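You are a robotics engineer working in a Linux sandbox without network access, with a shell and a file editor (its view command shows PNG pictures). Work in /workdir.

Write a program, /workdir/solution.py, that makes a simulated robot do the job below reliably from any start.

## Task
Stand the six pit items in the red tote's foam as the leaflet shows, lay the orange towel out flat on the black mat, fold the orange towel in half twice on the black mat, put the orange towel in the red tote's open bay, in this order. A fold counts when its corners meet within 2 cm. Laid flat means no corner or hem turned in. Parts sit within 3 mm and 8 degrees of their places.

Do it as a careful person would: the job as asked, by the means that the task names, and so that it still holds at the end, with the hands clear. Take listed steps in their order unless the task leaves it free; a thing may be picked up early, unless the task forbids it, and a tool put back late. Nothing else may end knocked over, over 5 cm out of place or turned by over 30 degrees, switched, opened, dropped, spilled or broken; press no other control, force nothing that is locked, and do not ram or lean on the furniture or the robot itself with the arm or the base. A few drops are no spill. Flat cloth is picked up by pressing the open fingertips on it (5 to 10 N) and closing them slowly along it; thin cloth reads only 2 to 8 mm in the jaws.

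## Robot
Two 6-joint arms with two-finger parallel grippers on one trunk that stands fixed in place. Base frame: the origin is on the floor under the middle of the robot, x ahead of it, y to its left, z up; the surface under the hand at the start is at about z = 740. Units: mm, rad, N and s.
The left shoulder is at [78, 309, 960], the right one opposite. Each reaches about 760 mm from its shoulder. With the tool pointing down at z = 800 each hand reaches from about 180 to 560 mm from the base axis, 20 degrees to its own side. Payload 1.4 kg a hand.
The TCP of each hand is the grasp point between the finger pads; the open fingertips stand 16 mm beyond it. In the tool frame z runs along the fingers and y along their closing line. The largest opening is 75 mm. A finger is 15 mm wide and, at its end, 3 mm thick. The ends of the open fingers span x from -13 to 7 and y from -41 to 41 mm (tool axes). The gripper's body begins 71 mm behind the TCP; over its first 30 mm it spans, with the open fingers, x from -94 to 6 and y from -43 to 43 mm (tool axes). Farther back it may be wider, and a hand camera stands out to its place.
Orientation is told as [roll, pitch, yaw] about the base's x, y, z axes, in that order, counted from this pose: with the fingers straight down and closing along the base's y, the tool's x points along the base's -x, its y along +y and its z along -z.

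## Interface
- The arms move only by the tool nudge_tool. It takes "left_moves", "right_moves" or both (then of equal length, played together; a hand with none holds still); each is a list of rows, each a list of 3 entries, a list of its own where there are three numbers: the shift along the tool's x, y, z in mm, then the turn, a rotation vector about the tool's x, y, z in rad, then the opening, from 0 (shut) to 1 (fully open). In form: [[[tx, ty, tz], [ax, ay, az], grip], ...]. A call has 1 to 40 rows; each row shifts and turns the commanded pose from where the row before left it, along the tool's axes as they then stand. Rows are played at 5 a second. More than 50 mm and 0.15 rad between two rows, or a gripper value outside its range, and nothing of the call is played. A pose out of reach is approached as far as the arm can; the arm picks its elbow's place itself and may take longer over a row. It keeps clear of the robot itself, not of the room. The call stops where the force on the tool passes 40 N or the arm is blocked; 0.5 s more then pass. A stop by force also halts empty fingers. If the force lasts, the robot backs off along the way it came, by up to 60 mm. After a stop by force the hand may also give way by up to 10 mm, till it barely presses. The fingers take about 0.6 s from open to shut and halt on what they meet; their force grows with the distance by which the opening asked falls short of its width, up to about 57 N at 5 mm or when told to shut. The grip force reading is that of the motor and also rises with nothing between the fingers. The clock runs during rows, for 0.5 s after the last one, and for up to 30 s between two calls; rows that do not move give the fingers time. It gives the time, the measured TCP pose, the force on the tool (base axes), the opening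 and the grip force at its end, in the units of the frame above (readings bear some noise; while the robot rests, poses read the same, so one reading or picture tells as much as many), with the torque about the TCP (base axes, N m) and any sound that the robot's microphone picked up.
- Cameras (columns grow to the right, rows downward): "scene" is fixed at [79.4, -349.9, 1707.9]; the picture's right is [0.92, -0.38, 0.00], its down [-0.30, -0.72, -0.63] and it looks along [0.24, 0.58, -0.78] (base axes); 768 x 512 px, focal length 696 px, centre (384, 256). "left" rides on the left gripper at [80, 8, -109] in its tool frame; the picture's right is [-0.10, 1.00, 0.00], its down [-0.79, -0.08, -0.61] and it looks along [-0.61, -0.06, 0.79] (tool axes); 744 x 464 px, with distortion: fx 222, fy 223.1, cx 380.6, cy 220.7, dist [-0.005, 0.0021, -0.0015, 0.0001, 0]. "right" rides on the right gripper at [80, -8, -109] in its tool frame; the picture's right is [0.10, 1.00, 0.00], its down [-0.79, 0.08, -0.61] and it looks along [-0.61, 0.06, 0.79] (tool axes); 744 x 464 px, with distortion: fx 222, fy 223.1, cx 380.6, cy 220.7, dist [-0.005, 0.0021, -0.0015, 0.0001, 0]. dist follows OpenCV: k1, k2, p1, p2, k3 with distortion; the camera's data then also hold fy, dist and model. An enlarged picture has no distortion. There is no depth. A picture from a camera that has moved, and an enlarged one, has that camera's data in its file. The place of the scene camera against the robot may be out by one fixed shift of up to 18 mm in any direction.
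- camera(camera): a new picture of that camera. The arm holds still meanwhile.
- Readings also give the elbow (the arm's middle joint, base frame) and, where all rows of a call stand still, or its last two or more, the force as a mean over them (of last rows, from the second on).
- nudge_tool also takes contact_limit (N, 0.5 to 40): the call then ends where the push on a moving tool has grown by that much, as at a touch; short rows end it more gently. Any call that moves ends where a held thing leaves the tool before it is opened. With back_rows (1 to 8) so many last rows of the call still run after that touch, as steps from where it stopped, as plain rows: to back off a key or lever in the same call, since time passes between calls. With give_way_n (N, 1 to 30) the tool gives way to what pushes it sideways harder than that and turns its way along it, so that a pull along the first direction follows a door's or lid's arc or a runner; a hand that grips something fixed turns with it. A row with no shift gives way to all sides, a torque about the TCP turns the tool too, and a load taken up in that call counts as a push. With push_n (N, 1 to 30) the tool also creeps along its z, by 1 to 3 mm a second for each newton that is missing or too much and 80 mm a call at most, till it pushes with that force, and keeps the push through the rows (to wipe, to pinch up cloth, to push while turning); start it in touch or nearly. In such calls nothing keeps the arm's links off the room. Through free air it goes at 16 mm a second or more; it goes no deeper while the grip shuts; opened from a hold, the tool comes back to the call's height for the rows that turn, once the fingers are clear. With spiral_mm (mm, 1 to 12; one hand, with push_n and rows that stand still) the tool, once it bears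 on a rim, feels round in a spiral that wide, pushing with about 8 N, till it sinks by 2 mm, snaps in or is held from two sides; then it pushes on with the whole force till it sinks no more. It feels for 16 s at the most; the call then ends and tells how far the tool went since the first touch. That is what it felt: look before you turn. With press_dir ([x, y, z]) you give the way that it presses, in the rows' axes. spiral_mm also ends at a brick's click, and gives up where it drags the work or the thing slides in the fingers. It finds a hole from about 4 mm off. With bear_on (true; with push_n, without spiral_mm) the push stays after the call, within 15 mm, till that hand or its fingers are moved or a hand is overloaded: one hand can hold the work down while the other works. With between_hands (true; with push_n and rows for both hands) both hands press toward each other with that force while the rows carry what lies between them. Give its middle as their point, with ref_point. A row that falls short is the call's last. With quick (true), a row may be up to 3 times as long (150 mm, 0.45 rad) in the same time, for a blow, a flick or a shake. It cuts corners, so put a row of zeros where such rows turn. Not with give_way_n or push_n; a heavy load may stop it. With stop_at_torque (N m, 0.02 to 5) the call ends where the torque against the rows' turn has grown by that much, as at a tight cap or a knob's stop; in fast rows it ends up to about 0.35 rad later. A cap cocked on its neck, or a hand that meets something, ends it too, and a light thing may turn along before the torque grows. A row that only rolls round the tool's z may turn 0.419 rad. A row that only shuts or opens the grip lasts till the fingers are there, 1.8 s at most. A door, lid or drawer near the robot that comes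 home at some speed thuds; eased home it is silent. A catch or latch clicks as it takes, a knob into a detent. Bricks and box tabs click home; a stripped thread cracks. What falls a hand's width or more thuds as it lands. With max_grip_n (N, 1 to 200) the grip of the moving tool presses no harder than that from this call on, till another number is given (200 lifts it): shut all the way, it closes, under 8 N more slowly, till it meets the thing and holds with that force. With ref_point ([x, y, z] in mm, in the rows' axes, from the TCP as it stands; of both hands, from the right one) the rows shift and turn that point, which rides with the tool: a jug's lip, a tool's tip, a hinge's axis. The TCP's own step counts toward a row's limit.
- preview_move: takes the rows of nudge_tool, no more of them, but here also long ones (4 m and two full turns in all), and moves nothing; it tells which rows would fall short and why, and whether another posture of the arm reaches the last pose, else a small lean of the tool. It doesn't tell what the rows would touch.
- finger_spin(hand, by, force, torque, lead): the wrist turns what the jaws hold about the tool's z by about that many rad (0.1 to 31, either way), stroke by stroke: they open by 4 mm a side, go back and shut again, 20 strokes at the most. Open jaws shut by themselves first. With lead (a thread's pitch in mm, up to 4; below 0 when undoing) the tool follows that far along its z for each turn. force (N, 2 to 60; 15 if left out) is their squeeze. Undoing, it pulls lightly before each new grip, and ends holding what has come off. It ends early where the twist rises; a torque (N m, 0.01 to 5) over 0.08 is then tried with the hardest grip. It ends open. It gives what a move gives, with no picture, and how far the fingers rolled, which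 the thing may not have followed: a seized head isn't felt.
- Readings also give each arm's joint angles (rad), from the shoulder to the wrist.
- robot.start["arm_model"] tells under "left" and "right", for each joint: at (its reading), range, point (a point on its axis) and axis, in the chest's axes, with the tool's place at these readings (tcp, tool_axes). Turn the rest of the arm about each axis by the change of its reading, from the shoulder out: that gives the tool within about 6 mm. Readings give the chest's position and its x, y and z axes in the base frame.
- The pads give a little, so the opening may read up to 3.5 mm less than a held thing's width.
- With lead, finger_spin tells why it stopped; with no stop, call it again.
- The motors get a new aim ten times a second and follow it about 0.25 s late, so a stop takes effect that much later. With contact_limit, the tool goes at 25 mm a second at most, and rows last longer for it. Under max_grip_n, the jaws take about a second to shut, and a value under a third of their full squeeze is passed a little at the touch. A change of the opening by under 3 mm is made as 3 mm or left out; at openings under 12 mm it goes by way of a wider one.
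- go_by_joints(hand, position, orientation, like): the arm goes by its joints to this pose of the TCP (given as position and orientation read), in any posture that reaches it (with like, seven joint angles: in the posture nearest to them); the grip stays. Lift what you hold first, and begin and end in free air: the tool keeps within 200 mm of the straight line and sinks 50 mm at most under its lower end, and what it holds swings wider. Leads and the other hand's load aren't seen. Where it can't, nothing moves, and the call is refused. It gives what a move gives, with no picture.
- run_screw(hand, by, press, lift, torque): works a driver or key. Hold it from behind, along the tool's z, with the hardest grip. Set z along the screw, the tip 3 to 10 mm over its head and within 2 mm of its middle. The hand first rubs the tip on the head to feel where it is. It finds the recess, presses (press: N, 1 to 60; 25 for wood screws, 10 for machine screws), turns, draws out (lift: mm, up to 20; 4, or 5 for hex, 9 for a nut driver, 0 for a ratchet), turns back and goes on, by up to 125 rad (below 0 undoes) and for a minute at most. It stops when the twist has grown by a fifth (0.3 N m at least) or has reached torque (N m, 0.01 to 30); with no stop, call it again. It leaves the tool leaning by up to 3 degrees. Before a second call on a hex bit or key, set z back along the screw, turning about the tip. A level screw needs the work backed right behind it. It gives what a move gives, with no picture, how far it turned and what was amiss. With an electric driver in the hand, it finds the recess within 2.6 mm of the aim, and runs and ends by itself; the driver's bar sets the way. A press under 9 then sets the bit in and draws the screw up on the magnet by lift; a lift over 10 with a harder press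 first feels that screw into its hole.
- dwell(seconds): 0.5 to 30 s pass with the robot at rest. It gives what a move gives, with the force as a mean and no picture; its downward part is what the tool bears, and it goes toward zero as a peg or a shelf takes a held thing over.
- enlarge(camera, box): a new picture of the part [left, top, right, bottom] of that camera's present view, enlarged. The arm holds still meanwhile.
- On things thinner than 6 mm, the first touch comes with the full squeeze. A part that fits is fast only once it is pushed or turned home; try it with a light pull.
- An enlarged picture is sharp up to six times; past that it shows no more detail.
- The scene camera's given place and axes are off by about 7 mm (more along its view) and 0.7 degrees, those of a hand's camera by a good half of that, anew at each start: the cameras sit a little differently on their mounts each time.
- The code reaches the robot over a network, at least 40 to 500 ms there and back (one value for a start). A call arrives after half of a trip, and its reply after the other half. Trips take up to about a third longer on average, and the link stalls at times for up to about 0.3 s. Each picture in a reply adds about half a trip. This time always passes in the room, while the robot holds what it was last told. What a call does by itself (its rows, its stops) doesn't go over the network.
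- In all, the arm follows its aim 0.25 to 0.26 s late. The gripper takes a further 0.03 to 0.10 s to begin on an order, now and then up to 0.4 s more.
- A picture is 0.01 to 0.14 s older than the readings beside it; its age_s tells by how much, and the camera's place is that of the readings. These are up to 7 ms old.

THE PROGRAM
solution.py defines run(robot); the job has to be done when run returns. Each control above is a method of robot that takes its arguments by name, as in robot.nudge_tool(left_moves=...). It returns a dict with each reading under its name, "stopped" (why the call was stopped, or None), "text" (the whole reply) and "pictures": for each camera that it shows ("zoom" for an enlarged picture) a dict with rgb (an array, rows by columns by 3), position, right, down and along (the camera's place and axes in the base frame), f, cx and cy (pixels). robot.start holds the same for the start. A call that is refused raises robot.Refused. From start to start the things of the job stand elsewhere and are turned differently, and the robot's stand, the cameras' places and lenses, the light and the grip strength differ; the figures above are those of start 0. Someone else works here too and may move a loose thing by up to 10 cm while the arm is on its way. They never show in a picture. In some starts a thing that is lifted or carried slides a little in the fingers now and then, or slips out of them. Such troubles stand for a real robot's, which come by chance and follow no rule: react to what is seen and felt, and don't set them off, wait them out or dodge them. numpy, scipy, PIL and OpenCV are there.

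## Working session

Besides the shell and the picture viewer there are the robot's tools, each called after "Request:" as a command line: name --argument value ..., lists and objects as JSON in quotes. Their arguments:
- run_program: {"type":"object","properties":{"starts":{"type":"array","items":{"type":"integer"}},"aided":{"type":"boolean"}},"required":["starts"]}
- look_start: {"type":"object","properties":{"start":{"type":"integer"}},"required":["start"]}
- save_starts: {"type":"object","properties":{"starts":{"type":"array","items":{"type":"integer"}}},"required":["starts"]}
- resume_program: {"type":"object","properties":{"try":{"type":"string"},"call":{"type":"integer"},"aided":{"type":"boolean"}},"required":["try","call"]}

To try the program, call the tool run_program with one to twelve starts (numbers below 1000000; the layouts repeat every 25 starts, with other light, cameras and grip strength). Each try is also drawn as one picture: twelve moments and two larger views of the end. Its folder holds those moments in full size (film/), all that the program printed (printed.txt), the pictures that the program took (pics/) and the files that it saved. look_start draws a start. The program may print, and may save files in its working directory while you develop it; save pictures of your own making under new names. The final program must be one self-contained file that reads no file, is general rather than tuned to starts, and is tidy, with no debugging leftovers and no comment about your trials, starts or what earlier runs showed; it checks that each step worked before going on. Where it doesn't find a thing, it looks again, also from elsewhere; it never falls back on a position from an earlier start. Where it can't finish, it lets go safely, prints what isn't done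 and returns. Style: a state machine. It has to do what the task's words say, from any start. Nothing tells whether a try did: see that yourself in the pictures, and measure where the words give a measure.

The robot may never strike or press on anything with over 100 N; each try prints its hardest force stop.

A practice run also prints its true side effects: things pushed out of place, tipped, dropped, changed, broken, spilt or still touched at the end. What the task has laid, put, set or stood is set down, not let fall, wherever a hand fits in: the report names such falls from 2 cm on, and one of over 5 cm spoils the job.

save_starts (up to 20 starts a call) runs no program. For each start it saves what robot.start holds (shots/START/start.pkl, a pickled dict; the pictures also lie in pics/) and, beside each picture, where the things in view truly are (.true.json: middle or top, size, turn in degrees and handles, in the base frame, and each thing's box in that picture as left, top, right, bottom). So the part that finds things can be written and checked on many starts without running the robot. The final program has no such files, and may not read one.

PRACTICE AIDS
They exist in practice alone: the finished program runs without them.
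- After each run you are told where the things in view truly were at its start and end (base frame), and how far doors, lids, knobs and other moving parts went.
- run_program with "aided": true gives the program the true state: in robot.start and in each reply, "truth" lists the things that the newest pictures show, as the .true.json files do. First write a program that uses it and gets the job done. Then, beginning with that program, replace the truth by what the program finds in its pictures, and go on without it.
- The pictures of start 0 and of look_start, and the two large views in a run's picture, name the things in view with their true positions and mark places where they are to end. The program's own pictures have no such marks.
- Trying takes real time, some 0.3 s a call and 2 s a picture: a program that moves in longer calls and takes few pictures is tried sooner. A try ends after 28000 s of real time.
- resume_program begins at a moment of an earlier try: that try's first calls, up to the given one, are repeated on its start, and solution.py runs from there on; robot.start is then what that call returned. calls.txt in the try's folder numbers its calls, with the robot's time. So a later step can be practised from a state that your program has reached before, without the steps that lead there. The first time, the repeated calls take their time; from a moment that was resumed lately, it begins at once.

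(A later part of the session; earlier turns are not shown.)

```bash
cd /workdir; cat src/35_finding.py
```

```text
# ---------------------------------------------------------------- finding the six items

WORK_LOW, WORK_HIGH = np.array([-195.0, -540.0]), np.array([195.0, 320.0])


def turned(*sections):
    return np.vstack([at_height(ring(32) * radius, z) for radius, z in sections])


def boxed(half, low, high, y=0.0, rounding=0.2):
    quarters = ring(32).reshape(4, 8, 2)
    corners = (np.sign(quarters[:, 1:2]) * np.subtract(half, rounding) + rounding * quarters).reshape(-1, 2)
    return np.vstack([at_height(corners + [0, y], z) for z in (low, high)])


@dataclass
class Item:
    """An item as convex parts about the middle of its foot, turned as it stands in its pocket."""
    name: str
    hues: tuple         # degrees, then the least saturation; empty for white
    coloured: list
    dark: list
    grip_height: float
    symmetry: int       # how many turns about its axis leave it alike

    def __post_init__(self):
        self.middle, self.half = POCKETS[self.name]
        self.points = np.vstack(self.coloured + self.dark)
        self.height = self.points[:, 2].max()
        self.round = len(self.half) == 1

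    def sunk(self):
        """What shows of the item above the foam when it is seated."""
        lowest = [-np.inf, -np.inf, FOAM_TOP - POCKET_FLOOR]
        coloured, dark = ([np.maximum(part, lowest) for part in parts if part[:, 2].max() > lowest[2]]
                          for parts in (self.coloured, self.dark))
        return replace(self, coloured=coloured, dark=dark)

    def resting_poses(self, tipped):
        """Its poses on a level surface at the origin, upright first, with the span of distinct yaws."""
        quarter = np.pi / 2
        turns = [np.eye(3), turn_about(1, quarter)]
        turns += [turn_about(1, -quarter)] if self.symmetry == 1 else []
        turns += [turn_about(0, quarter)] if self.symmetry == 2 else []
        turns += [turn_about(1, np.pi)] if self.height < 50 and self.symmetry > 1 else []
        poses = []
        for turn in turns if tipped else turns[:1]:
            points = self.points @ turn.T
            low, high = points.min(0), points.max(0)
            span = 2 * np.pi / (self.symmetry if abs(turn[2, 2]) > 0.5 else 1)
            poses.append((pose(-at_height((low + high) / 2, low[2]), turn), span))
        return poses


ITEMS = {item.name: item for item in [
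    Item("pink grease pot", (292, 337, 0.3), [turned((14, 0), (14, 26))], [turned((14, 26), (14, 35))], 30, 24),
    Item("purple step gauge", (245, 290, 0.35),
         [boxed((7, 18), 0, 29, -22)] + [boxed((7, 5.5), 0, 26 - 3 * i, 1.5 + 11 * i) for i in range(4)], [], 31, 1),
    Item("blue cleaner bottle", (195, 230, 0.6), [turned((10.5, 0.4), (10.5, 45), (7, 51))],
         [turned((7, 51), (7, 59)), turned((3.9, 59), (1.6, 72))], 44, 24),
    Item("yellow oil bottle", (35, 66, 0.5), [turned((13, 0.4), (13, 51), (9.3, 56))],
         [turned((7, 56.5), (7, 65)), turned((3.9, 65), (1.6, 78))], 49, 24),
    Item("green battery tin", (120, 185, 0.35),
         [boxed((15.7, 27.7), 0, 26, rounding=4.4), boxed((16, 28), 26, 34, rounding=4.4)], [], 32, 2),
    Item("clear wheel tube", (), [turned((16, 0), (16, 5)), turned((16, 43), (16, 48))],
         [turned((12.8, 5), (12.8, 43))], 42, 24)]}


def likeness(picture, hues):
    """How much each pixel has the colour, from 0 to 1."""
    hue, saturation, value = cv2.split(cv2.cvtColor(cv2.GaussianBlur(picture.rgb, (0, 0), 0.8), cv2.COLOR_RGB2HSV))
    if not hues:
        mat = picture.project(at_height(np.random.default_rng(0).uniform(-1, 1, (3000, 2)) * MAT_HALF, 0.0))
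        mat = picture.sample(value, mat)[picture.shows(mat)]
        dark = np.percentile(mat, 35) if len(mat) > 20 else 50
        return np.float32(np.clip((value * (1 - saturation) - dark) / (20 + 1.2 * dark) - 0.3, 0, 1) * (saturation < 0.4))
    first, last, least = hues
    return np.float32(((hue > first) & (hue < last)) * np.clip((saturation - least) / 0.12 + 0.5, 0, 1)
                      * np.clip(saturation * value / 10 - 0.8, 0, 1))


def silhouette(picture, item, frame):
    """Points of the item on its visible outline, and the outline's normals in the picture."""
    parts = item.coloured + item.dark
    hulls = []
    for part in parts:
        pixels = picture.project(carry(frame, part))
        order = cv2.convexHull(np.float32(pixels), returnPoints=False).ravel()
        order = np.r_[order, order[0]]
        hulls.append((part[order], pixels[order], unit(np.diff(pixels[order], axis=0))[:, ::-1] * [1, -1]))
    ranges = [length(carry(frame, part).mean(0) - picture.eye) for part in parts]
    spacing = max(3.0, 2.5 * picture.focal[0] / ranges[0])
    points, normals = [], []
    for i, (corners, pixels, outward) in enumerate(hulls):
        way = np.r_[0, np.cumsum(length(np.diff(pixels, axis=0)))]
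        stops = np.arange(spacing / 2, way[-1], spacing)
        local = np.column_stack([np.interp(stops, way, column) for column in corners.T])
        at = picture.project(carry(frame, local))
        seen = picture.shows(at)
        for j, (_, other, other_outward) in enumerate(hulls):
            if j != i and (ranges[j] < ranges[i] or not item.dark):
                seen &= np.sum((at[:, None] - other[:-1]) * other_outward, -1).max(1) > 0.5
        points.append(local[seen])
        normals.append(outward[np.searchsorted(way, stops) - 1][seen])
    return np.vstack(points), np.vstack(normals)


def fit_item(picture, item, frame, cov):
    """The item's pose refined on its outline; cov is the doubt of a twist about its middle."""
    middle = frame @ pose([0, 0, item.height / 2])

    def moved(change):
        return twisted(middle, change) @ pose([0, 0, -item.height / 2])

    def edges_at(change):
        points, normals = silhouette(picture, item, moved(change))
        noise = max(1.0, 0.3 * picture.focal[0] / length(middle[:3, 3] - picture.eye))
        return [Edges(lambda d: picture.project(carry(moved(d), points)), normals,
                      lambda *where: any_step(picture, *where), noise)]

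    fit = fit_edges(edges_at, cov)
    return moved(fit.change), fit


def colour_spots(picture, colour, z, size):
    """Places in the work area, at height z, that stand out by the colour; the clearest first."""
    cell = 3.0
    grid = np.stack(np.meshgrid(*(np.arange(a - 45, b + 45, cell) for a, b in zip(WORK_LOW, WORK_HIGH))), -1)
    pixels = picture.project(at_height(grid, z))
    view = np.float32(picture.sample(colour, pixels) * picture.shows(pixels))
    spots = cv2.GaussianBlur(view, (0, 0), size / cell / 4) - cv2.GaussianBlur(view, (0, 0), size / cell / 1.6)
    peaks = (spots == cv2.dilate(spots, np.ones((15, 15)))) & (spots > 0.08)
    peaks &= ((grid > WORK_LOW) & (grid < WORK_HIGH)).all(-1)
    return grid[peaks][np.argsort(-spots[peaks])]


def match_colour(picture, colour, item, frame, reach):
    """Slides the item's coloured shape over the picture; gives the best pose and how well it agrees."""
    middle = carry(frame, np.vstack(item.coloured)).mean(0)
    at = picture.project(middle)
    step = max(1.0, picture.focal[0] / max(picture.depth(middle), 40))
    parts = [(carry(frame, part), i < len(item.coloured)) for i, part in enumerate(item.coloured + item.dark)]
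    half = int(min(abs(picture.project(carry(frame, item.points)) - at).max() / step, 90)) + 5
    shape = np.zeros((2 * half + 1,) * 2, np.uint8)
    for points, coloured in sorted(parts, key=lambda part: -length(part[0].mean(0) - picture.eye)):
        corners = np.int32(((picture.project(points) - at) / step + half) * 16)
        cv2.fillConvexPoly(shape, cv2.convexHull(corners), int(coloured), shift=4)
    rim = cv2.dilate(shape, np.ones((9, 9))) - shape
    pixels = at + step * (np.moveaxis(np.indices((2 * (half + reach) + 1,) * 2)[::-1], 0, -1) - half - reach)
    window = picture.sample(colour, pixels)
    glare = (picture.sample(picture.rgb, pixels).max(-1) > 240) & (window < 0.5)
    seen = np.float32(picture.shows(pixels) & ~glare)
    window *= seen
    inside, around, area = (cv2.matchTemplate(image, np.float32(mask), cv2.TM_CCORR)
                            for image, mask in ((window, shape), (window, rim), (seen, shape)))
    agreement = inside / (0.6 * area + 0.4 * shape.sum() + 1.5 * around + 1)
    best = np.unravel_index(agreement.argmax(), agreement.shape)
    found = picture.on_plane(at + step * (np.array(best[::-1]) - reach), middle[2])
    return agreement[best], shifted(frame, found - middle)


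def ground_height(tote, place):
    """Height of the surface under a place: mat, foam or bay."""
    local = carry(inverse(tote), at_height(place, 0.0)[None])[0, :2]
    if (abs(local - FOAM_MIDDLE) < FOAM_HALF + 3).all():
        return FOAM_TOP
    return BAY_FLOOR if (abs(local) < TOTE_HALF).all() else 0.0


def find_item(picture, item, tote, tipped=False, expected=None):
    """How sure it is (0 to 1) that the picture shows the item, and its pose on the mat or the tote."""
    colour = likeness(picture, item.hues)
    matches = []
    for face, (rest, span) in enumerate(item.resting_poses(tipped)):
        heights = carry(rest, np.vstack(item.coloured))[:, 2]
        spots = colour_spots(picture, colour, heights.mean() if item.hues else heights.max() - 2, 30)
        for spot in spots[:3 if item.hues else 8]:
            tries = [match_colour(picture, colour, item, flat_pose(*spot, yaw, ground_height(tote, spot)) @ rest, 28)
                     for yaw in np.arange(0, span - 0.1, np.radians(10))]
            _, frame = max(tries, key=lambda match: match[0])
            for yaw in np.arange(0, span - 0.1, np.pi):
                either_way = frame @ inverse(rest) @ flat_pose(0, 0, yaw) @ rest
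                matches.append((match_colour(picture, colour, item, either_way, 14), 0.85 if face else 1.0))
    matches = sorted(matches, key=lambda match: -match[0][0] * match[1])[:4 + 2 * tipped]
    if expected is not None:
        matches.append(((match_colour(picture, colour, item, expected, 3)[0], expected), 1.0))
    found = [(0.0, None)]
    for (agreement, frame), likely in matches:
        if agreement > 0.2 and ((WORK_LOW - 40 < frame[:2, 3]) & (frame[:2, 3] < WORK_HIGH + 40)).all():
            frame, fit = fit_item(picture, item, frame, np.diag(np.square([0.003, 0.003, 0.08, 2.5, 2.5, 0.3])))
            found.append((likely * agreement ** 0.4 * fit.share ** 0.6, frame))
    return max(found, key=lambda match: match[0])


def towel_pixels(picture):
    """How much of each pixel the towel covers. Bright light turns it yellow; pale orange is reflected light."""
    rgb = cv2.GaussianBlur(picture.rgb, (0, 0), 0.8)
    hue, saturation, value = cv2.split(cv2.cvtColor(rgb, cv2.COLOR_RGB2HSV))
    glare = np.clip((value - 200) / 45, 0, 1)
    orange = (hue > 12) & (hue < 38 + 18 * glare) & (saturation > 0.42 - 0.2 * glare) & (saturation * value > 10)
    _, labels, stats, _ = cv2.connectedComponentsWithStats(cv2.erode(np.uint8(orange), np.ones((4, 4))))
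    core = np.uint8((labels > 0) & (stats[labels, cv2.CC_STAT_AREA] > 150))
    chroma = saturation * value * cv2.dilate(core, np.ones((8, 8)), anchor=(3, 3))
    return np.maximum(cv2.erode(core, np.ones((3, 3))), chroma / np.maximum(cv2.dilate(chroma, np.ones((7, 7))), 12))


def add_bleached(picture):
    """Sheen and sunlight can bleach the towel to white, which tells it only from the black mat."""
    r, g, b = cv2.split(cv2.GaussianBlur(picture.rgb, (0, 0), 0.8))
    pale = (r > 100) & (r > 1.15 * b) & (g > b) & (g > 0.55 * r) | (np.minimum(r, g) > 180)
    pixels = np.argwhere(cv2.erode(np.uint8(pale & (picture.covered == 0)), np.ones((3, 3))))
    on_mat = (abs(picture.on_plane(pixels[:, ::-1], 0.0)[:, :2]) < MAT_HALF - 4).all(1)
    picture.orange[tuple(pixels[on_mat].T)] = 1


def towel_heap(pictures):
    """The crumpled towel as an obstacle: where all the pictures that show the place are orange."""
    grid = np.stack(np.meshgrid(np.arange(-220, 221, 5.0), np.arange(-280, 321, 5.0)), -1)
    votes = np.zeros(grid.shape[:2])
    for picture in pictures:
        pixels = picture.project(at_height(grid, 12.0))
        orange = cv2.dilate(picture.orange, np.ones((7, 7)))
        votes += picture.shows(pixels) * np.where(picture.sample(orange, pixels) > 0.5, 1, -1)
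    count, labels, stats, _ = cv2.connectedComponentsWithStats(np.uint8(votes > 0))
    if count < 2 or stats[1:, 4].max() < 100:
        return None
    return Heap(cv2.convexHull(np.float32(grid[labels == 1 + stats[1:, 4].argmax()]))[:, 0], 85.0)
```

```bash
cd /workdir; cat src/40_items.py
```

```text
# ---------------------------------------------------------------- standing the items in the foam

ITEM_GRIP_N = 35
PICK_PLAY, RELEASE_PLAY = 16.0, 8.0
TOTE_ROOM_X, TOTE_ROOM_Y = 30.0, 26.0      # how far the tote can slide before it meets the leaflet or the mat


def grasps_of(item):
    """Tool poses in the item's frame, as [like turn of the item, kind of grasp], with each kind's width and cost."""
    kinds = []
    for azimuth in np.arange(0, 2 * np.pi / item.symmetry - 0.01, np.pi / 2):
        width = 2 * (item.half[0] if item.round else abs(turn_about(2, azimuth)[:2, 1] @ item.half))
        for lean, back in itertools.product(np.radians(np.arange(-180, 180, 7.5)), (0, 9)):
            if width < FULL_OPENING - 10:
                tool = pose([0, -9 * (item.symmetry == 1), item.grip_height], tool_turn(azimuth, lean))
                kinds.append((tool @ pose([0, 0, -back]), round(width), back / 15 + width / 100))
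    tools, widths, costs = map(np.array, zip(*kinds))
    return flat_pose(0, 0, np.arange(item.symmetry) * 2 * np.pi / item.symmetry)[:, None] @ tools, widths, costs


def block_of(item, frame):
    if frame[2, 2] > 0.95:
        return Block(frame, item.half, item.height)
    points = carry(frame, item.points)
    middle, sides, degrees = cv2.minAreaRect(np.float32(points[:, :2]))
    return Block(flat_pose(*middle, np.radians(degrees)), (sides[0] / 2, sides[1] / 2), points[:, 2].max())


def like_turn(item, frame, wanted):
    """Among the poses in which the item looks as in this one, the one turned most like the wanted pose."""
    count = 360 if item.round else item.symmetry
    frames = frame @ flat_pose(0, 0, np.arange(count) * 2 * np.pi / count)
    return frames[np.sum(frames[:, :3, :3] * wanted[:3, :3], (1, 2)).argmax()]


@dataclass
class Transfer:
    """One pick and place; the grasp is the tool's pose in the item's frame."""
    hand: str
    grasp: np.ndarray
    width: float
    start: np.ndarray
    end: np.ndarray
    into_pocket: bool


class Packer:
    """States that stand the six items in the foam; each state gives the next one."""

    def __init__(self, rig):
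        self.rig = rig
        self.poses = {}
        self.item = self.transfer = self.tote_home = None
        self.cramped, self.drawn_out = list(ITEMS.values()), False
        self.setbacks = Counter()
        self.chance = np.random.default_rng(0)

    def undone(self):
        return [f"stand the {name} in the foam" for name in ITEMS if name not in self.rig.filled]

    def begin(self):
        rig = self.rig
        pictures = [rig.look(camera, MAT_CORNERS, margin=8) for camera in ("scene",) + HANDS]
        self.tote_home = rig.calibration.tote
        self.survey(pictures, 0.5)
        heap = towel_heap(pictures)
        if heap is not None:
            rig.blocks["towel"] = heap
        return self.choose

    def choose(self):
        waiting = [item for name, item in ITEMS.items() if name not in self.rig.filled and self.setbacks[name] < 12]
        if not waiting:
            return self.finish
        for self.item in waiting:
            if self.item.name not in self.poses:
                return self.search
        swept = self.swept_by_tote()
        in_the_way = [item for item in waiting
                      if swept is not None and swept.across(carry(self.poses[item.name], item.points)).min() < 0]
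        if swept is not None and not in_the_way:
            return self.draw_tote_out
        self.item = (in_the_way or waiting)[0]
        self.transfer = self.plan(swept)
        return self.hover

    def search(self):
        rig, item = self.rig, self.item
        if self.setbacks[item.name] and self.check_seat(self.view_pocket(self.pocket(item)), item):
            return self.choose
        for hand, target in rig.lookouts():
            rig.go(hand, rig.viewpoint(hand, target, 300), opening=FULL_OPENING)
            rig.look(hand)
            picture = rig.look(hand, target + at_height(ring(8) * 190, 0.0))
            self.survey([picture], 0.6)
            sure, frame = find_item(picture, item, rig.calibration.tote, tipped=True)
            if sure > 0.3 and self.examine(hand, item, frame):
                return self.choose
        self.setbacks[item.name] += 5
        raise StepFailed(f"the {item.name} is nowhere to be seen")

    def hover(self):
        rig, item, transfer = self.rig, self.item, self.transfer
        tool = transfer.start @ transfer.grasp
        tool[2, 3] = carry(transfer.start, item.points)[:, 2].max() + FINGERTIP + 20
        rig.go(transfer.hand, tool, opening=FULL_OPENING)
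        self.survey([rig.look(transfer.hand)], 0.68)
        if not self.examine(transfer.hand, item, self.poses[item.name]):
            raise StepFailed(f"the {item.name} is not where it was seen")
        self.note(item, like_turn(item, self.poses[item.name], transfer.start))
        if length(carry(self.poses[item.name] - transfer.start, item.points)).max() < 7:
            return self.pick
        self.setbacks[item.name] += 0.4
        return self.choose

    def pick(self):
        rig, item, transfer, hand = self.rig, self.item, self.transfer, self.transfer.hand
        tool = self.poses[item.name] @ transfer.grasp
        rig.grip(hand, transfer.width + PICK_PLAY)
        rig.settle(hand, shifted(tool, (rig.tool(hand)[2, 3] - tool[2, 3] - 10) * UP), within=3.5, tries=3)
        if rig.lower(hand, tool):
            raise StepFailed(f"the fingers met something on their way down to the {item.name}")
        rig.settle(hand, tool, within=1.3, tries=3)
        rig.grip(hand, transfer.width - 1, rows=3, max_grip_n=ITEM_GRIP_N)
        rig.grip(hand, 0)
        if not -4.5 < rig.width(hand) - transfer.width < 2.5:
            raise StepFailed(f"the fingers did not close on the {item.name}")
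        grasp = inverse(self.poses[item.name]) @ rig.tool(hand)
        across = carry(inverse(grasp), item.points)[:, 1]
        self.forget(item)
        self.hold(grasp @ pose([0, (across.min() + across.max()) / 2, 0]))
        rig.lift(hand, 25)
        return self.carry_over

    def carry_over(self):
        rig, hand = self.rig, self.transfer.hand
        self.check_hold()
        goal = self.end_tool(32 if self.transfer.into_pocket else 18)
        rig.make_way(hand, goal)
        rig.glide(hand, goal)
        self.look_in_hand()
        return self.insert if self.transfer.into_pocket else self.set_down

    def insert(self):
        rig, hand = self.rig, self.transfer.hand
        depth = FOAM_TOP - POCKET_FLOOR
        for attempt in range(4):
            if rig.pose_costs(hand, self.end_tool(4)[None], rig.width(hand))[0] >= NEVER:
                raise StepFailed(f"the {self.item.name} sits badly in the fingers")
            rig.settle(hand, self.end_tool(depth + 7), within=1.5)
            self.look_in_hand()
            rig.settle(hand, self.end_tool(depth + 2), within=0.6)
            rig.shift(hand, -24 * UP, speed=3, contact_limit=8)
            if self.height_left() > 3.5:
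                rig.shift(hand, -20 * UP, speed=3, contact_limit=6)
            if attempt and self.height_left() > 3.5:
                rig.play({hand: [rig.aim[hand]] * 2}, push_n=8, spiral_mm=4, press_dir=(-rig.tool(hand)[2, :3]).tolist())
            self.check_hold()
            if self.height_left() < 7:
                return self.release
            rig.lift(hand, 22)
            rig.calibration.loosen("tote", [1, 1, 0.005])
        raise StepFailed(f"the {self.item.name} does not go into its pocket")

    def set_down(self):
        self.rig.settle(self.transfer.hand, self.end_tool(6), within=2, tries=3)
        self.rig.shift(self.transfer.hand, -14 * UP, speed=3, contact_limit=6)
        return self.release

    def release(self):
        rig, item, transfer, hand = self.rig, self.item, self.transfer, self.transfer.hand
        plays = [play for play in (24, 16, 12) if rig.clearance(hand, rig.joints(hand), ("table", "foam", "rim"),
                                                                transfer.width + play) > 2]
        rig.grip(hand, transfer.width + max(plays, default=RELEASE_PLAY), rows=3)
        rig.load[hand] = None
        rig.lift(hand, item.height + 15)
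        rig.calibration.loosen("tote", [0.7, 0.7, 0.004])
        self.note(item, transfer.end)
        if transfer.into_pocket:
            rig.filled.add(item.name)
        self.survey([rig.look(hand)], 0.68, but=item)
        if transfer.into_pocket and not self.check_seat(hand, item):
            raise StepFailed(f"the {item.name} is not seated")
        self.setbacks[item.name] += 0.6
        return self.choose

    def draw_tote_out(self):
        self.drag_tote(shifted(self.tote_home, self.tote_shift()), lift=6)
        self.cramped, self.drawn_out = [], True
        return self.choose

    def finish(self):
        rig = self.rig
        hand = self.view_pocket(rig.calibration.tote @ flat_pose(*FOAM_MIDDLE, 0, FOAM_TOP))
        seated = [self.check_seat(hand, ITEMS[name]) for name in sorted(rig.filled)]
        return self.slide_tote_back if all(seated) else self.choose

    def slide_tote_back(self):
        shift = (self.rig.calibration.tote - self.tote_home)[:3, 3]
        if self.drawn_out and length(shift) > 45 and self.setbacks["tote"] < 3:
            self.setbacks["tote"] += 1
            self.drag_tote(shifted(self.tote_home, [TOTE_ROOM_X, TOTE_ROOM_Y / 2, 0]), lift=0)
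        return None

    def recover(self):
        """Sets down what is still held, lets go and rises."""
        rig = self.rig
        if self.item is not None:
            self.setbacks[self.item.name] += 1
        for hand in HANDS:
            if rig.holds(hand) and self.transfer.into_pocket:
                return self.put_aside
            rig.let_go(hand)
        return self.choose if self.tote_home is not None else self.begin

    def put_aside(self):
        rig, transfer = self.rig, self.transfer
        transfer.into_pocket = False
        rig.lift(transfer.hand, 20)
        frames = self.relay_poses(replace(self.item, symmetry=1), False)
        costs = rig.pose_costs(transfer.hand, frames @ transfer.grasp, transfer.width + PICK_PLAY)
        transfer.end = frames[(costs + frames[:, 1, 3] / 500).argmin()]
        return self.carry_over

    def pocket(self, item):
        return self.rig.calibration.tote @ flat_pose(*item.middle, 0, POCKET_FLOOR)

    def note(self, item, frame):
        self.poses[item.name] = frame
        self.rig.blocks[item.name] = block_of(item, frame)

    def forget(self, item):
        self.poses.pop(item.name, None)
        self.rig.blocks.pop(item.name, None)
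        self.rig.filled.discard(item.name)

    def survey(self, pictures, least, but=None):
        """Notes the waiting items that the pictures show in a new place."""
        for name, item in ITEMS.items():
            if name not in self.rig.filled and item is not but:
                sure, frame = max((find_item(picture, item, self.rig.calibration.tote) for picture in pictures),
                                  key=lambda match: match[0])
                if sure > least and (name not in self.poses or self.rig.blocks[name].across(frame[:3, 3]) > 0):
                    self.note(item, frame)

    def examine(self, hand, item, frame):
        """Finds the item anew in an enlarged picture of its place; tells whether it is there."""
        picture = self.rig.look(hand, carry(frame, item.points), margin=25)
        sure, found = find_item(picture, item, self.rig.calibration.tote, tipped=True, expected=frame)
        self.forget(item)
        if sure > 0.45 or sure > 0.35 and length((found - frame)[:3, 3]) < 6:
            self.note(item, found)
        return item.name in self.poses

    def view_pocket(self, pocket):
        rig, hand = self.rig, self.rig.nearest_hand(pocket[:3, 3])
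        rig.go(hand, rig.viewpoint(hand, pocket[:3, 3], self.chance.uniform(200, 280)), opening=FULL_OPENING)
        rig.look(hand)
        return hand

    def check_seat(self, hand, item):
        """Whether the item stands upright and fully down in its pocket, as far as it is in sight."""
        rig = self.rig
        picture = rig.look(hand, carry(self.pocket(item), item.points), margin=25)
        seat = self.pocket(item)
        for name in rig.filled - {item.name}:
            if length(self.poses[name][:2, 3] - picture.eye[:2]) < length(seat[:2, 3] - picture.eye[:2]):
                picture.hide_hull(carry(self.pocket(ITEMS[name]), ITEMS[name].points), 1)
        frame, fit = fit_item(picture, item.sunk(), seat, np.diag(np.square([0.02, 0.02, 0.02, 0.6, 0.6, 1.5])))
        coloured = not item.hues or match_colour(picture, likeness(picture, item.hues), item.sunk(), seat, 2)[0] > 0.06
        fits = fit.share > 0.45 and abs(frame[2, 3] - seat[2, 3]) < 3.5 and frame[2, 2] > np.cos(np.radians(7))
        hidden = picture.shows(picture.project(carry(seat, item.sunk().points))).mean() < 0.4
        seated = coloured and fits or hidden and item.name in rig.filled
        self.forget(item)
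        if seated:
            self.note(item, seat)
            rig.filled.add(item.name)
        return seated

    def grasp_costs(self, hand, frames, play):
        """For each pose of the item and kind of grasp: what it costs, and with which like turn."""
        grasps, widths, extra = grasps_of(self.item)
        tools = frames[:, None, None] @ grasps
        costs = np.zeros(tools.shape[:-2]) + extra
        for width in set(widths):
            costs[..., widths == width] += self.rig.pose_costs(hand, tools[:, :, widths == width], width + play,
                                                               (self.item.name,))
        return costs.min(1), costs.argmin(1)

    def relay_poses(self, item, tipped, barred=None):
        """Poses on free parts of the mat where the item can be set down and taken anew."""
        spots = at_height(np.array(list(itertools.product(np.arange(-135, 136, 30), np.arange(-200, 201, 40)))), 10.0)
        room = self.rig.distance(spots, (item.name, "table"))
        if barred is not None:
            room = np.minimum(room, barred.across(spots))
        frames = []
        for rest, span in item.resting_poses(tipped):
            free = spots[room >= min(length(carry(rest, item.points)[:, :2]).max() + 15, room.max())]
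            for spot in self.chance.permutation(free)[:10 if tipped else 24]:
                frames += [flat_pose(*spot[:2], yaw) @ rest for yaw in np.arange(0, span - 0.1, np.pi / 6)]
        return np.array(frames)

    def plan(self, barred):
        """The first transfer of the cheapest chain that ends in the pocket, or else off the barred area."""
        item, start = self.item, self.poses[self.item.name]
        grasps, widths, _ = grasps_of(item)
        stops = [(start[None], PICK_PLAY), (self.pocket(item)[None], RELEASE_PLAY)]
        for enough in (2.5, NEVER / 2):
            frames = np.concatenate([part for part, _ in stops])
            costs, turns = np.stack([np.concatenate([self.grasp_costs(hand, *stop) for stop in stops], 1)
                                     for hand in HANDS], 2)
            costs += min(0.3 * int(self.setbacks[item.name]), 1.5) * self.chance.random(costs.shape)
            costs[1] += 2 * np.arccos(-grasps[0, :, 2, 2]) ** 2
            to_go = np.where(np.arange(len(frames)) == 1, 0.0, NEVER)
            for _ in range(3):
                to_go[2:] = (costs[2:] + (costs + to_go[:, None, None]).min(0)).min((1, 2)) + 1.0
            if barred is not None:
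                to_go[1], to_go[2:] = NEVER, length(frames[2:, :3, 3] - start[:3, 3]) / 300
            total = costs[0] + costs + to_go[:, None, None]
            end, hand, kind = np.unravel_index(total.argmin(), total.shape)
            if total.min() < enough:
                taken, put = (grasps[int(turns[i, hand, kind]), kind] for i in (0, end))
                return Transfer(HANDS[hand], taken, widths[kind], start, frames[end] @ put @ inverse(taken), end == 1)
            stops.append((self.relay_poses(item, start[2, 2] < 0.9, barred), PICK_PLAY))
        if self.rig.obstacles()["trunk"].across(carry(self.pocket(item), item.points)).min() < 10:
            self.cramped = [item]
        raise StepFailed(f"no grasp takes the {item.name} to its pocket")

    def hold(self, grasp):
        self.transfer.grasp = grasp
        self.rig.load[self.transfer.hand] = carry(inverse(grasp), self.item.points[::4])

    def check_hold(self):
        if self.rig.width(self.transfer.hand) < self.transfer.width - 8:
            raise StepFailed(f"the {self.item.name} slipped")

    def look_in_hand(self):
        """Measures how the item sits between the fingers."""
        rig, item, hand = self.rig, self.item, self.transfer.hand
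        self.check_hold()
        rig.look(hand)
        points = carry(rig.tool(hand) @ inverse(self.transfer.grasp), item.points[item.points[:, 2] < 53])
        picture = rig.look(hand, np.vstack([points, points - 15 * UP]), margin=22)
        tool = rig.tool(hand)
        axes = np.kron(np.eye(2), tool[:3, :3])

        def refit(frame, slid):
            doubt = [0.012, 0.05 * slid, 0.012, 2 * slid, 0.7, 2 * slid]
            return fit_item(picture, item, frame, axes @ np.diag(np.square(doubt)) @ axes.T)

        believed = tool @ inverse(self.transfer.grasp)
        (frame, fit), (slid_frame, slid_fit) = refit(believed, 1), refit(refit(believed, 4)[0], 1)
        if slid_fit.matched > 1.1 * fit.matched and slid_fit.share > fit.share:
            frame, fit = slid_frame, slid_fit
        if fit.share > 0.4:
            self.hold(inverse(frame) @ tool)

    def end_tool(self, above=0.0):
        end = self.transfer.end
        if self.transfer.into_pocket:
            end = like_turn(self.item, self.pocket(self.item), end)
        return shifted(end @ self.transfer.grasp, above * UP)

    def height_left(self):
        return (self.rig.tool(self.transfer.hand) - self.end_tool())[2, 3]

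    def tote_shift(self):
        """The least shift of the tote that brings the cramped pockets out from under the robot's shoulder plate."""
        shifts = np.array([(0, 0, 0)] + [(TOTE_ROOM_X, y, 0) for y in range(-30, 160, 2)], float)
        points = np.vstack([carry(self.tote_home @ flat_pose(*item.middle, 0), item.points) for item in self.cramped])
        room = self.rig.obstacles()["trunk"].across(points + shifts[:, None]).min(1)
        return shifts[np.argmax(np.minimum(room, 10) - 0.02 * length(shifts) - 8 * (length(shifts) > 45))]

    def swept_by_tote(self):
        """The area that has to be free for drawing the tote out; None if it can stay where it is."""
        if not self.cramped or not (self.drawn_out or self.tote_shift().any()):
            return None
        return Block(shifted(self.tote_home, self.tote_shift()), tuple(TOTE_HALF + 18), RIM_TOP)

    def drag_tote(self, goal, lift):
        """Slides the tote to a pose by a grip on its rim, which is lifted a little to get it onto the mat."""
        rig = self.rig
        grasps = np.array([pose([x, TOTE_HALF[1] - 1.5, RIM_TOP], tool_turn(azimuth, lean))
                           for x in range(-30, 100, 15) for azimuth in (0, np.pi) for lean in (-0.25, 0, 0.25, 0.5)])
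        costs = np.array([rig.pose_costs(hand, np.array([rig.calibration.tote, goal])[:, None] @ grasps, 26, ("rim",))
                          for hand in HANDS]).sum(1) + abs(grasps[:, 0, 3] + 15) / 100
        side, best = np.unravel_index(costs.argmin(), costs.shape)
        if costs.min() >= NEVER:
            raise StepFailed("no hand reaches the tote's rim")
        hand = HANDS[side]
        rig.go(hand, shifted(rig.calibration.tote @ grasps[best], 40 * UP), opening=26)
        rig.look(hand)
        tool = rig.calibration.tote @ grasps[best]
        rig.settle(hand, shifted(tool, 28 * UP), within=3, tries=3)
        if rig.lower(hand, tool):
            raise StepFailed("the fingers met something on their way down to the rim")
        rig.settle(hand, tool, within=1.5, tries=3)
        rig.grip(hand, 0, rows=3, max_grip_n=ITEM_GRIP_N)
        grasp = inverse(rig.calibration.tote) @ rig.tool(hand)
        rig.shift(hand, 2.7 * lift * UP, speed=6)
        for height in (lift, 0):
            blocked = rig.lower(hand, shifted(goal @ grasp, height * UP), limit=20)
            if not blocked:
                rig.settle(hand, shifted(goal @ grasp, height * UP), within=2.5, tries=1)
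            tote = rig.tool(hand) @ inverse(grasp)
            rig.calibration.move_tote([*tote[:2, 3], heading(tote[:, 0])])
            rig.look(hand)
            grasp = inverse(shifted(rig.calibration.tote, tote[2, 3] * UP)) @ rig.tool(hand)
            if blocked:
                break
        rig.let_go(hand)
        rig.calibration.loosen("tote", [3, 3, 0.02])
        rig.look(hand)
        for name in rig.filled:
            self.note(ITEMS[name], self.pocket(ITEMS[name]))
        if length((rig.calibration.tote - goal)[:2, 3]) > 9:
            raise StepFailed("the tote did not follow")
```

```bash
cd /workdir; cat src/45_cloth.py
```

```text
# ---------------------------------------------------------------- seeing and handling cloth

LONG_SIDE, SHORT_SIDE, LAYER = 400.0, 280.0, 6.0
NEAT_SIDES = (((272, 392), (296, 416)), ((118, 392), (150, 418)), ((122, 180), (152, 208)))
NEAT_CUT = [13, 32, 32]
DIAGONAL = np.hypot(LONG_SIDE, SHORT_SIDE)
TABLE_GRID = np.stack(np.meshgrid(np.arange(-194.0, 240), np.arange(-560.0, 330)), -1)
PINCH_OPENING, PINCH_PRESS_N = 52.0, 9.0
PLEAT = 11.0      # how much cloth a pinch at the hem draws in from the inner side
CUBE = np.array(list(itertools.product((0, -1, 1), repeat=3)))
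WEDGE = np.array([place for place in itertools.product(np.arange(3, 25, 1.5), repeat=2) if length(place) < 25])
SMOOTH_OUT = ((3, 0, 12), (8, 0, 24), (13, 0, 36), (18, 1, 48), (20, 12, 48), (20, 30, 48))
FROM_TIPS = pose([0, 0, -FINGERTIP])
NO_POINTS = np.zeros((0, 3))


def bearing(angle):
    return np.stack([np.cos(angle), np.sin(angle)], -1)


def axes(toward):
    """The level directions along a heading and to the left of it."""
    return bearing(toward + np.array([0, np.pi / 2]))


def tilted(places, toward, tilt):
    """Frames whose x runs toward a heading, tilted so that a tool that hangs in them points that way."""
    return pose(places, turn_about(2, toward) @ turn_about(1, -np.asarray(tilt)))


def choices(*values):
    return [grid.ravel() for grid in np.meshgrid(*values)]


def off_mat(places):
    return length(np.maximum(abs(places[..., :2]) - MAT_HALF, 0))


@dataclass
class Corner:
    """A corner of the towel's outline. Blunt is how far the cloth stays short of where its sides would meet; the doubt
    is 0 for one of the towel's own corners that lies flat, and 1 or more for the end of a fold."""
    place: np.ndarray
    inward: float
    angle: float
    blunt: float
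    doubt: float

    def pinch_middles(self, closings):
        """For each closing direction, a place where one fingertip is well on the cloth and the other on its hem."""
        normals = bearing(self.inward + (np.pi - self.angle) / 2 * np.array([1, -1]))
        deeper = bearing(closings) @ normals.T
        deeper *= np.where(deeper.sum(-1, keepdims=True) < 0, -1, 1)
        depths = 11 + np.maximum(11 * deeper, -PINCH_OPENING / 2 * deeper)
        return self.place + depths @ np.linalg.inv(normals).T + max(self.blunt - 4, 0) * bearing(self.inward)


def carve(pictures, points):
    """Which points are orange in all the pictures that show them, and how many pictures show each."""
    orange, views = np.ones(points.shape[:-1], bool), np.zeros(points.shape[:-1], int)
    for picture in pictures:
        pixels = picture.project(points)
        is_orange = picture.sample(picture.orange, pixels) > 0.5
        shown = picture.within(pixels) & (is_orange | (picture.sample(picture.covered, pixels) == 0))
        orange &= is_orange | ~shown
        views += shown
    return orange & (views > 0), views


class Spread:
    """What the towel covers of the table, if it is so many layers thick."""

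    def __init__(self, pictures, layers=1):
        self.pictures, self.layers = pictures, layers
        orange, views = carve(pictures, at_height(TABLE_GRID, np.array([1, LAYER * layers - 1])[:, None, None]))
        orange, views = orange.all(0), views.min(0)
        cloth = cv2.morphologyEx(np.uint8(orange), cv2.MORPH_CLOSE, np.ones((5, 5)))
        contours = cv2.findContours(cloth, cv2.RETR_EXTERNAL, cv2.CHAIN_APPROX_NONE)[0]
        contour = max(contours, key=cv2.contourArea, default=np.zeros((1, 1, 2), np.int32))
        self.area = cv2.contourArea(contour)
        if self.area < 2000:
            raise StepFailed("the towel is not in sight")
        cells = gaussian_filter1d(np.float64(contour[:, 0]), 1.5, axis=0, mode="wrap")
        way = np.cumsum(length(cells - np.roll(cells, 1, 0)))
        cells = np.column_stack([np.interp(np.arange(way[0], way[-1]), way, axis) for axis in cells.T])
        unseen = np.pad(np.uint8(views == 0)[1:-1, 1:-1], 1, constant_values=1)
        self.open_ended = cv2.dilate(unseen, np.ones((7, 7)))[tuple(np.int32(cells.round()).T[::-1])] > 0
        self.rim = cells + TABLE_GRID[0, 0]
        self.corners = self.find_corners()

    def find_corners(self):
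        def along(mm):
            return np.roll(self.rim, -mm, 0)

        sides = np.stack([heading(along(26) - along(8)), heading(along(-26) - along(-8))], 1)
        angles = (sides[:, 0] - sides[:, 1]) % (2 * np.pi)
        sharpness = -((heading(along(16) - self.rim) - heading(along(-16) - self.rim)) % (2 * np.pi))
        unsure = maximum_filter1d(np.uint8(self.open_ended), 41, mode="wrap")
        peaks = (sharpness == maximum_filter1d(sharpness, 33, mode="wrap")) & (angles < 2.3) & (unsure == 0)
        corners = []
        for i in np.nonzero(peaks)[0]:
            angle, inward = max(angles[i], 0.8), sides[i, 1] + angles[i] / 2
            normals = bearing(inward + (np.pi - angle) / 2 * np.array([-1, 1]))
            place = np.linalg.solve(normals, np.sum(normals * [along(10)[i], along(-10)[i]], 1))
            doubt = self.crookedness(i) / 0.6 + self.shading(place + WEDGE @ axes(inward - np.pi / 4)) / 0.02 - 1.5
            corners.append(Corner(place, inward, angle, length(self.rim - place).min(), max(doubt, 0)))
        return corners

    def crookedness(self, index):
        """How far the outline round one of its points strays from a right angle."""
        before, after = (np.take(self.rim, index + way * np.arange(25), 0, mode="wrap") for way in (-1, 1))
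        both = np.vstack([before - before.mean(0), (after - after.mean(0)) @ axes(np.pi / 2)])
        return np.linalg.svd(both)[1][1] / np.sqrt(len(both))

    def shading(self, places):
        """How uneven the cloth's colour is at these places, beyond a steady slope of the light."""
        picture = max(self.pictures, key=lambda picture: picture.shows(picture.project(at_height(places, 5.0))).mean())
        shades = np.log(np.mean([picture.sample(picture.rgb, picture.project(at_height(places + 1.5 * step[:2], 5.0)))
                                 for step in CUBE[::3]], 0) + 8)
        plane = at_height(places, 1.0)
        return np.std(shades - plane @ np.linalg.lstsq(plane, shades, rcond=None)[0])

    def box(self, toward):
        """Middle, heading and sides of the tightest rectangle, told along the side that is nearest to a heading."""
        middle, sides, angle = cv2.minAreaRect(np.float32(self.rim))
        quarters = round((toward - np.radians(angle)) / (np.pi / 2))
        return np.array(middle), np.radians(angle) + quarters * np.pi / 2, np.roll(sides, quarters)

    def box_corner(self, toward, ahead, left):
        middle, toward, sides = self.box(toward)
        return middle + sides / 2 * [ahead, left] @ axes(toward)

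    def is_neat(self, folds, slack=0):
        """Whether this is the full rectangle of a towel that is flat, or truly folded so many times."""
        sides = self.box(0.0)[2]
        least, most = NEAT_SIDES[folds]
        cut = [length(self.rim - self.box_corner(0.0, *end)).min() for end in itertools.product((-1, 1), repeat=2)]
        return (least <= np.sort(sides)).all() and (np.sort(sides) <= most).all() and max(cut) < NEAT_CUT[folds] + slack

    def confirmed_by(self, picture):
        """The outline as one more picture trims it, if that shows the towel still in its place."""
        trimmed = Spread(self.pictures + [picture], self.layers)
        if np.sum(length(self.rim[:, None] - trimmed.rim[::5]).min(1) > 8 + 4 * self.layers) > 80:
            raise StepFailed("the towel has been moved")
        return trimmed

    def corner_near(self, place, within):
        near = [corner for corner in self.corners if length(corner.place - place) < within]
        if not near:
            raise StepFailed("the towel shows no corner where one is needed")
        return min(near, key=lambda corner: length(corner.place - place) + within / 3 * min(corner.doubt, 1))


class ClothHands:
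    """The rig's hands at work on the towel. Poses are those of the fingertips. A hand that holds cloth is kept
    turned as it took hold, but for a bend that reach and room ask for."""

    def __init__(self, rig):
        self.rig = rig
        self.wanted, self.bend, self.flaps = {}, {}, {}

    def tips(self, hand):
        return (self.rig.tool(hand) @ inverse(FROM_TIPS))[:3, 3]

    def span(self):
        return length(self.tips("left") - self.tips("right"))

    def flap(self, hand):
        """Where the held corner comes to lie, from the fingertips."""
        return self.wanted[hand][:2, :3] @ self.flaps[hand]

    def strain(self, hand, points):
        """How near to the limits of the arm's reach these places of its fingertips are."""
        distance = length((points - self.rig.root(hand))[..., :2])
        easy = np.interp(points[..., 2], (0, 25, 100, 300, 500), (580, 655, 700, 730, 690))
        return (np.maximum(distance - easy, 0) / 30) ** 3 + (np.maximum(230 - distance, 0) / 30) ** 2

    def posture(self, hand, points):
        """Rough joint angles for these places of the fingertips, with the hand leaning out as far as it has to."""
        way = points - self.rig.root(hand)
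        tool, arm = WRIST_LINK + WRIST_TO_TCP[2] + FINGERTIP, UPPER_ARM + FOREARM[2]
        play = np.arccos(np.clip((length(way) ** 2 + tool ** 2 - arm ** 2) / (2 * tool * length(way)), -1, 1))
        lean = np.maximum(np.arccos(-unit(way)[..., 2]) - play, 0.3)
        return self.rig.solve(hand, pose(points, tool_turn(heading(way), lean)) @ FROM_TIPS)[0]

    def jostle(self, places):
        """How much the arms are in each other's way with the fingertips at these places; one without a place rests."""
        rig = self.rig
        left, right = (self.posture(hand, places[hand]) if hand in places else rig.solve(hand, rig.rest_pose(hand))[0]
                       for hand in HANDS)
        return (np.maximum(50 - rig.arms_apart("left", left, right), 0) / 25) ** 2

    def awkwardness(self, hand, poses, opening):
        """How near poses bring the arm to the ends of its joints and to obstacles."""
        q, margin = self.rig.solve(hand, poses @ FROM_TIPS)
        points, radii = self.rig.body(hand, q, opening + 5)
        room = np.minimum(self.rig.distance(points, ("towel", "table")) - 6, points[..., 2] + 100 * (radii < 1) - 4)
        return (60 * np.maximum(0.08 - margin, 0) + 3 * np.maximum(0.25 - margin, 0)
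                + 0.3 * np.maximum(radii - room, 0).max(-1) + (self.rig.crowding(hand, q) if opening else 0))

    def ease(self, hand, poses, bends=np.zeros(3), steps=(0.48, 0.32, 0.16, 0.08), opening=0):
        """Bends poses as little as reach and room ask; tells them, their bends and their costs."""
        for step in steps:
            trials = bends[..., None, :] + step * CUBE + np.zeros((len(poses), 1, 1))
            turns = from_rotvec(trials.reshape(-1, 3)).reshape(len(poses), -1, 3, 3)
            bent = pose(poses[:, None, :3, 3], turns @ poses[:, None, :3, :3])
            costs = 1.5 * length(trials) ** 2 + self.awkwardness(hand, bent, opening)
            best = np.arange(len(poses)), costs.argmin(1)
            bends = trials[best]
        return bent[best], bends, costs[best]

    def view(self, hand, place, distance):
        rig = self.rig
        rig.go(hand, rig.viewpoint(hand, at_height(place, 0.0), distance, gaze=0.2), opening=0)
        return rig.look(hand, at_height(Spread([rig.look(hand)]).rim, 0.0))

    def survey(self, place, layers=1):
        """The whole outline of the towel, as a free hand sees it; looks again where a part of it is hidden."""
        rig, pictures = self.rig, []
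        hand = min(HANDS, key=lambda hand: length(rig.root(hand)[:2] - place) + NEVER * rig.holds(hand))
        if not rig.holds(OTHER[hand]):
            rig.rest(OTHER[hand])
        for distance in (440, 340, 300):
            pictures.append(self.view(hand, place, distance / layers ** 0.35))
            spread = Spread(pictures, layers)
            unknown = spread.open_ended & (length(spread.rim - self.tips(OTHER[hand])[:2]) > 110)
            if unknown.sum() < 12:
                break
            place = spread.rim[gaussian_filter1d(np.float32(unknown), 25, mode="wrap").argmax()]
        rig.blocks["towel"] = Heap(cv2.convexHull(np.float32(spread.rim))[:, 0], 40.0)
        return spread

    def pinch_pose(self, hand, corner, closing=None):
        """The best pose for pinching a corner, closing along the given heading if it can, and its cost. Fingers that
        point toward the towel's body have to turn less against the cloth when they reach out with it."""
        rig = self.rig
        azimuth, lean = choices(np.radians(np.arange(0, 360, 10)) + (closing or 0), np.radians(np.arange(-18, 50, 6)))
        poses = pose(at_height(corner.pinch_middles(azimuth + np.pi / 2), 0.0), tool_turn(azimuth, lean))
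        costs = rig.pose_costs(hand, shifted(poses @ FROM_TIPS, 8 * UP), PINCH_OPENING, spare=("towel",))
        if closing is not None:
            costs += 2 * abs(np.cos(azimuth - closing)) + 1.2 * (1 - lean * np.cos(azimuth - corner.inward))
        costs += rig.crowding(hand, rig.solve(hand, shifted(poses @ FROM_TIPS, 60 * UP))[0])
        return poses[costs.argmin()], costs.min()

    def choose_grip(self, hand, frames, opening):
        """The pose within these frames, closing along their x, that is the easiest to take in the first of them
        and to keep in the others; and its cost."""
        side, lean, yaw = map(np.radians, choices([-90, 90], np.arange(-72, 73, 6), [-24, -12, 0, 12, 24]))
        poses = pose(frames[0, :3, 3], turn_about(2, yaw) @ frames[0, :3, :3] @ tool_turn(side, lean))
        costs = self.awkwardness(hand, poses, opening) + 8 * yaw ** 2 + 0.4 * lean ** 2
        few = costs.argsort()[:20]
        grips = inverse(frames[0]) @ poses[few]
        costs = costs[few] + sum(self.ease(hand, frame @ grips)[2] for frame in frames[1:])
        return grips[costs.argmin()], costs.min()

    def hover(self, hand, goal, opening=PINCH_OPENING):
        """Goes above a pose, more upright and nodding, so that the camera sees the mat past the fingers."""
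        nod = turn_about(0, 0.65 * goal[2, 1]) @ turn_about(1, -max(0.35 + np.arcsin(goal[2, 0]), 0))
        above = shifted(goal, at_height(-70 * abs(goal[2, 1]) * goal[:2, 2], 95.0)) @ pose(np.zeros(3), nod)
        self.rig.go(hand, self.ease(hand, above[None], opening=opening)[0][0] @ FROM_TIPS, opening=opening)

    def pinch(self, hand, corner, closing=None):
        """Looks closely at a corner and pinches it; follows it if it has moved, and tries again if it escapes."""
        for _ in range(4):
            goal, cost = self.pinch_pose(hand, corner, closing)
            if cost >= NEVER:
                break
            self.hover(hand, goal)
            spread = Spread([self.rig.look(hand)])
            if length(spread.rim - corner.place).min() > corner.blunt + 10:
                corner = spread.corner_near(corner.place, 120)
                continue
            corner = next((near for near in spread.corners if length(near.place - corner.place) < 20), corner)
            goal[:2, 3] = corner.pinch_middles(heading(goal[:3, 1]))
            if self.pinch_at(hand, goal):
                flap = (corner.place - goal[:2, 3]) @ goal[:2, :3]
                self.flaps[hand] = flap + [0, np.copysign(PLEAT, flap[1]), 0]
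                return
        raise StepFailed(f"the {hand} hand does not get the towel's corner")

    def pinch_edge(self, corners):
        """Gets a corner into each hand, the farther one first; that hand makes room for the other."""
        rig, along = self.rig, heading(corners["left"].place - corners["right"].place)
        second, first = sorted(HANDS, key=lambda hand: length(corners[hand].place - rig.root(hand)[:2]) + NEVER * rig.holds(hand))
        if not rig.holds(first):
            self.pinch(first, corners[first], along)
        apart = self.tips(first)[:2] - corners[second].place
        if length(apart) < 170:
            aside = unit(unit(apart) + 0.5 * unit(rig.root(first) - rig.root(second))[:2])
            self.sweep({first: [at_height(np.clip(corners[second].place + 190 * aside, -MAT_HALF, MAT_HALF), 70.0)]})
        self.pinch(second, corners[second], along)

    def poise(self, hand, goal, opening):
        """Brings the open fingers exactly over a pose."""
        self.rig.move(hand, shifted(goal @ FROM_TIPS, 40 * UP), opening=opening)
        self.rig.look(hand)
        self.rig.settle(hand, shifted(goal @ FROM_TIPS, 22 * UP), within=1.5, tries=3)

    def pinch_at(self, hand, goal):
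        """Presses the open fingertips on the cloth, closes them and lifts a little; tells whether they hold a pleat."""
        rig = self.rig
        self.poise(hand, goal, PINCH_OPENING)
        touching = shifted(rig.aim[hand], (LAYER / 2 - self.tips(hand)[2]) * UP)
        down = between(rig.aim[hand], touching, 7)
        forces = PINCH_PRESS_N * np.interp(np.arange(21), (-1, 3, 16, 20), (0, 1, 1.15, 0))
        way = down + list(pressing_aims(hand, touching, forces)) + between(touching, shifted(touching, 35 * UP), 12)
        openings = np.interp(np.arange(len(way)) - len(down), (4, 15), (PINCH_OPENING, 0))
        if rig.play({hand: way}, {hand: openings}, max_grip_n=200) or rig.width(hand) < NO_LAYER:
            rig.grip(hand, PINCH_OPENING)
            rig.let_go(hand)
            return False
        self.take_hold(hand, goal)
        return True

    def take_hold(self, hand, goal):
        """Notes that the hand has shut on the towel at a pose, and checks it."""
        self.rig.load[hand] = NO_POINTS
        self.rig.hang_free(hand)
        self.wanted[hand] = shifted(goal, self.tips(hand)[2] * UP - goal[2, 3] * UP)
        self.bend[hand], self.flaps[hand] = np.zeros((2, 3))
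        self.check_holds()

    def check_holds(self):
        for hand in HANDS:
            if self.rig.load[hand] is not None and not self.rig.holds(hand):
                raise StepFailed(f"the {hand} hand does not hold the towel")

    def steer(self, ways, speed=15):
        """Takes the holding fingertips through equally many poses for each hand; tells their last poses."""
        rig, aims, last = self.rig, {hand: [] for hand in ways}, {}
        for goals in zip(*ways.values()):
            count = max(len(between(self.wanted[hand], goal, 45, 0.25)) for hand, goal in zip(ways, goals))
            for hand, goal in zip(ways, goals):
                for share in np.arange(1, count + 1) / count:
                    wanted = twisted(self.wanted[hand], share * twist_between(self.wanted[hand], goal))
                    (last[hand],), self.bend[hand], _ = self.ease(hand, wanted[None], self.bend[hand], (0.2, 0.08, 0.04))
                    q = solve_joints(hand, rig.calibration.reading_for(hand, last[hand] @ FROM_TIPS))[0]
                    aims[hand].append(link_frames(hand, np.clip(q, JOINT_LOW + 0.02, JOINT_HIGH - 0.02))[6])
                self.wanted[hand] = goal
        rig.pass_through(aims, speed, slack=80)
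        self.check_holds()
        return last

    def sweep(self, ways, speed=35):
        """Takes the holding fingertips through places. Two hands turn with the line between them, one with its arm."""
        places = {hand: np.vstack([self.wanted[hand][:3, 3], way]) for hand, way in ways.items()}
        yaws = {hand: heading(way - places.get(OTHER[hand], self.rig.root(hand))) for hand, way in places.items()}
        return self.steer({hand: pose(way, turn_about(2, yaws[hand][1:] - yaws[hand][0]) @ self.wanted[hand][:3, :3])
                           for hand, way in ways.items()}, speed)

    def stretch(self):
        """Holds the towel up between both hands and draws it taut; tells the fingertips' distance."""
        along = unit(self.rig.root("left") - self.rig.root("right"))
        wanted = self.span() - 70
        while wanted < DIAGONAL and self.span() > wanted - 28:
            wanted += 40 if self.span() > wanted - 18 else 22
            self.sweep({hand: [[-40, 0, 410] + SIDE[hand] * wanted / 2 * along] for hand in HANDS})
        return self.span()

    def lay(self, ways, speed=48):
        """Lets the towel hang still at the first places. Its lowest part lands briskly, or it would roll under."""
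        self.sweep({hand: [at_height((self.tips(hand) + way[0]) / 2, 0.9 * max(self.tips(hand)[2], way[0, 2])), way[0]]
                    for hand, way in ways.items()})
        self.rig.call("dwell", seconds=1.0)
        self.sweep({hand: way[1:2] for hand, way in ways.items()}, speed)
        self.sweep({hand: way[2:] for hand, way in ways.items()}, speed=22)

    def slip_off(self, towards, steps):
        """Lets go in steps, each a distance toward the hand's heading, a rise and an opening; then rises clear."""
        rig = self.rig
        ahead, rise, openings = np.transpose(steps)
        shifts = {hand: at_height(ahead[:, None] * bearing(toward), rise) for hand, toward in towards.items()}
        rig.play({hand: shifted(rig.aim[hand], shifts[hand] @ rig.calibration.base[:3, :3]) for hand in towards},
                 dict.fromkeys(towards, openings))
        for hand in towards:
            rig.load[hand], self.wanted[hand] = None, shifted(self.wanted[hand], shifts[hand][-1])
        self.sweep({hand: [self.wanted[hand][:3, 3] + (100 - rise[-1]) * UP] for hand in towards})

    def release(self, *hands):
        """Opens the fingers slowly, so that the inner one stays and the outer one strokes the corner out."""
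        self.slip_off({hand: heading(self.wanted[hand][:3, 1] * self.flaps[hand][1]) for hand in hands}, SMOOTH_OUT)
```

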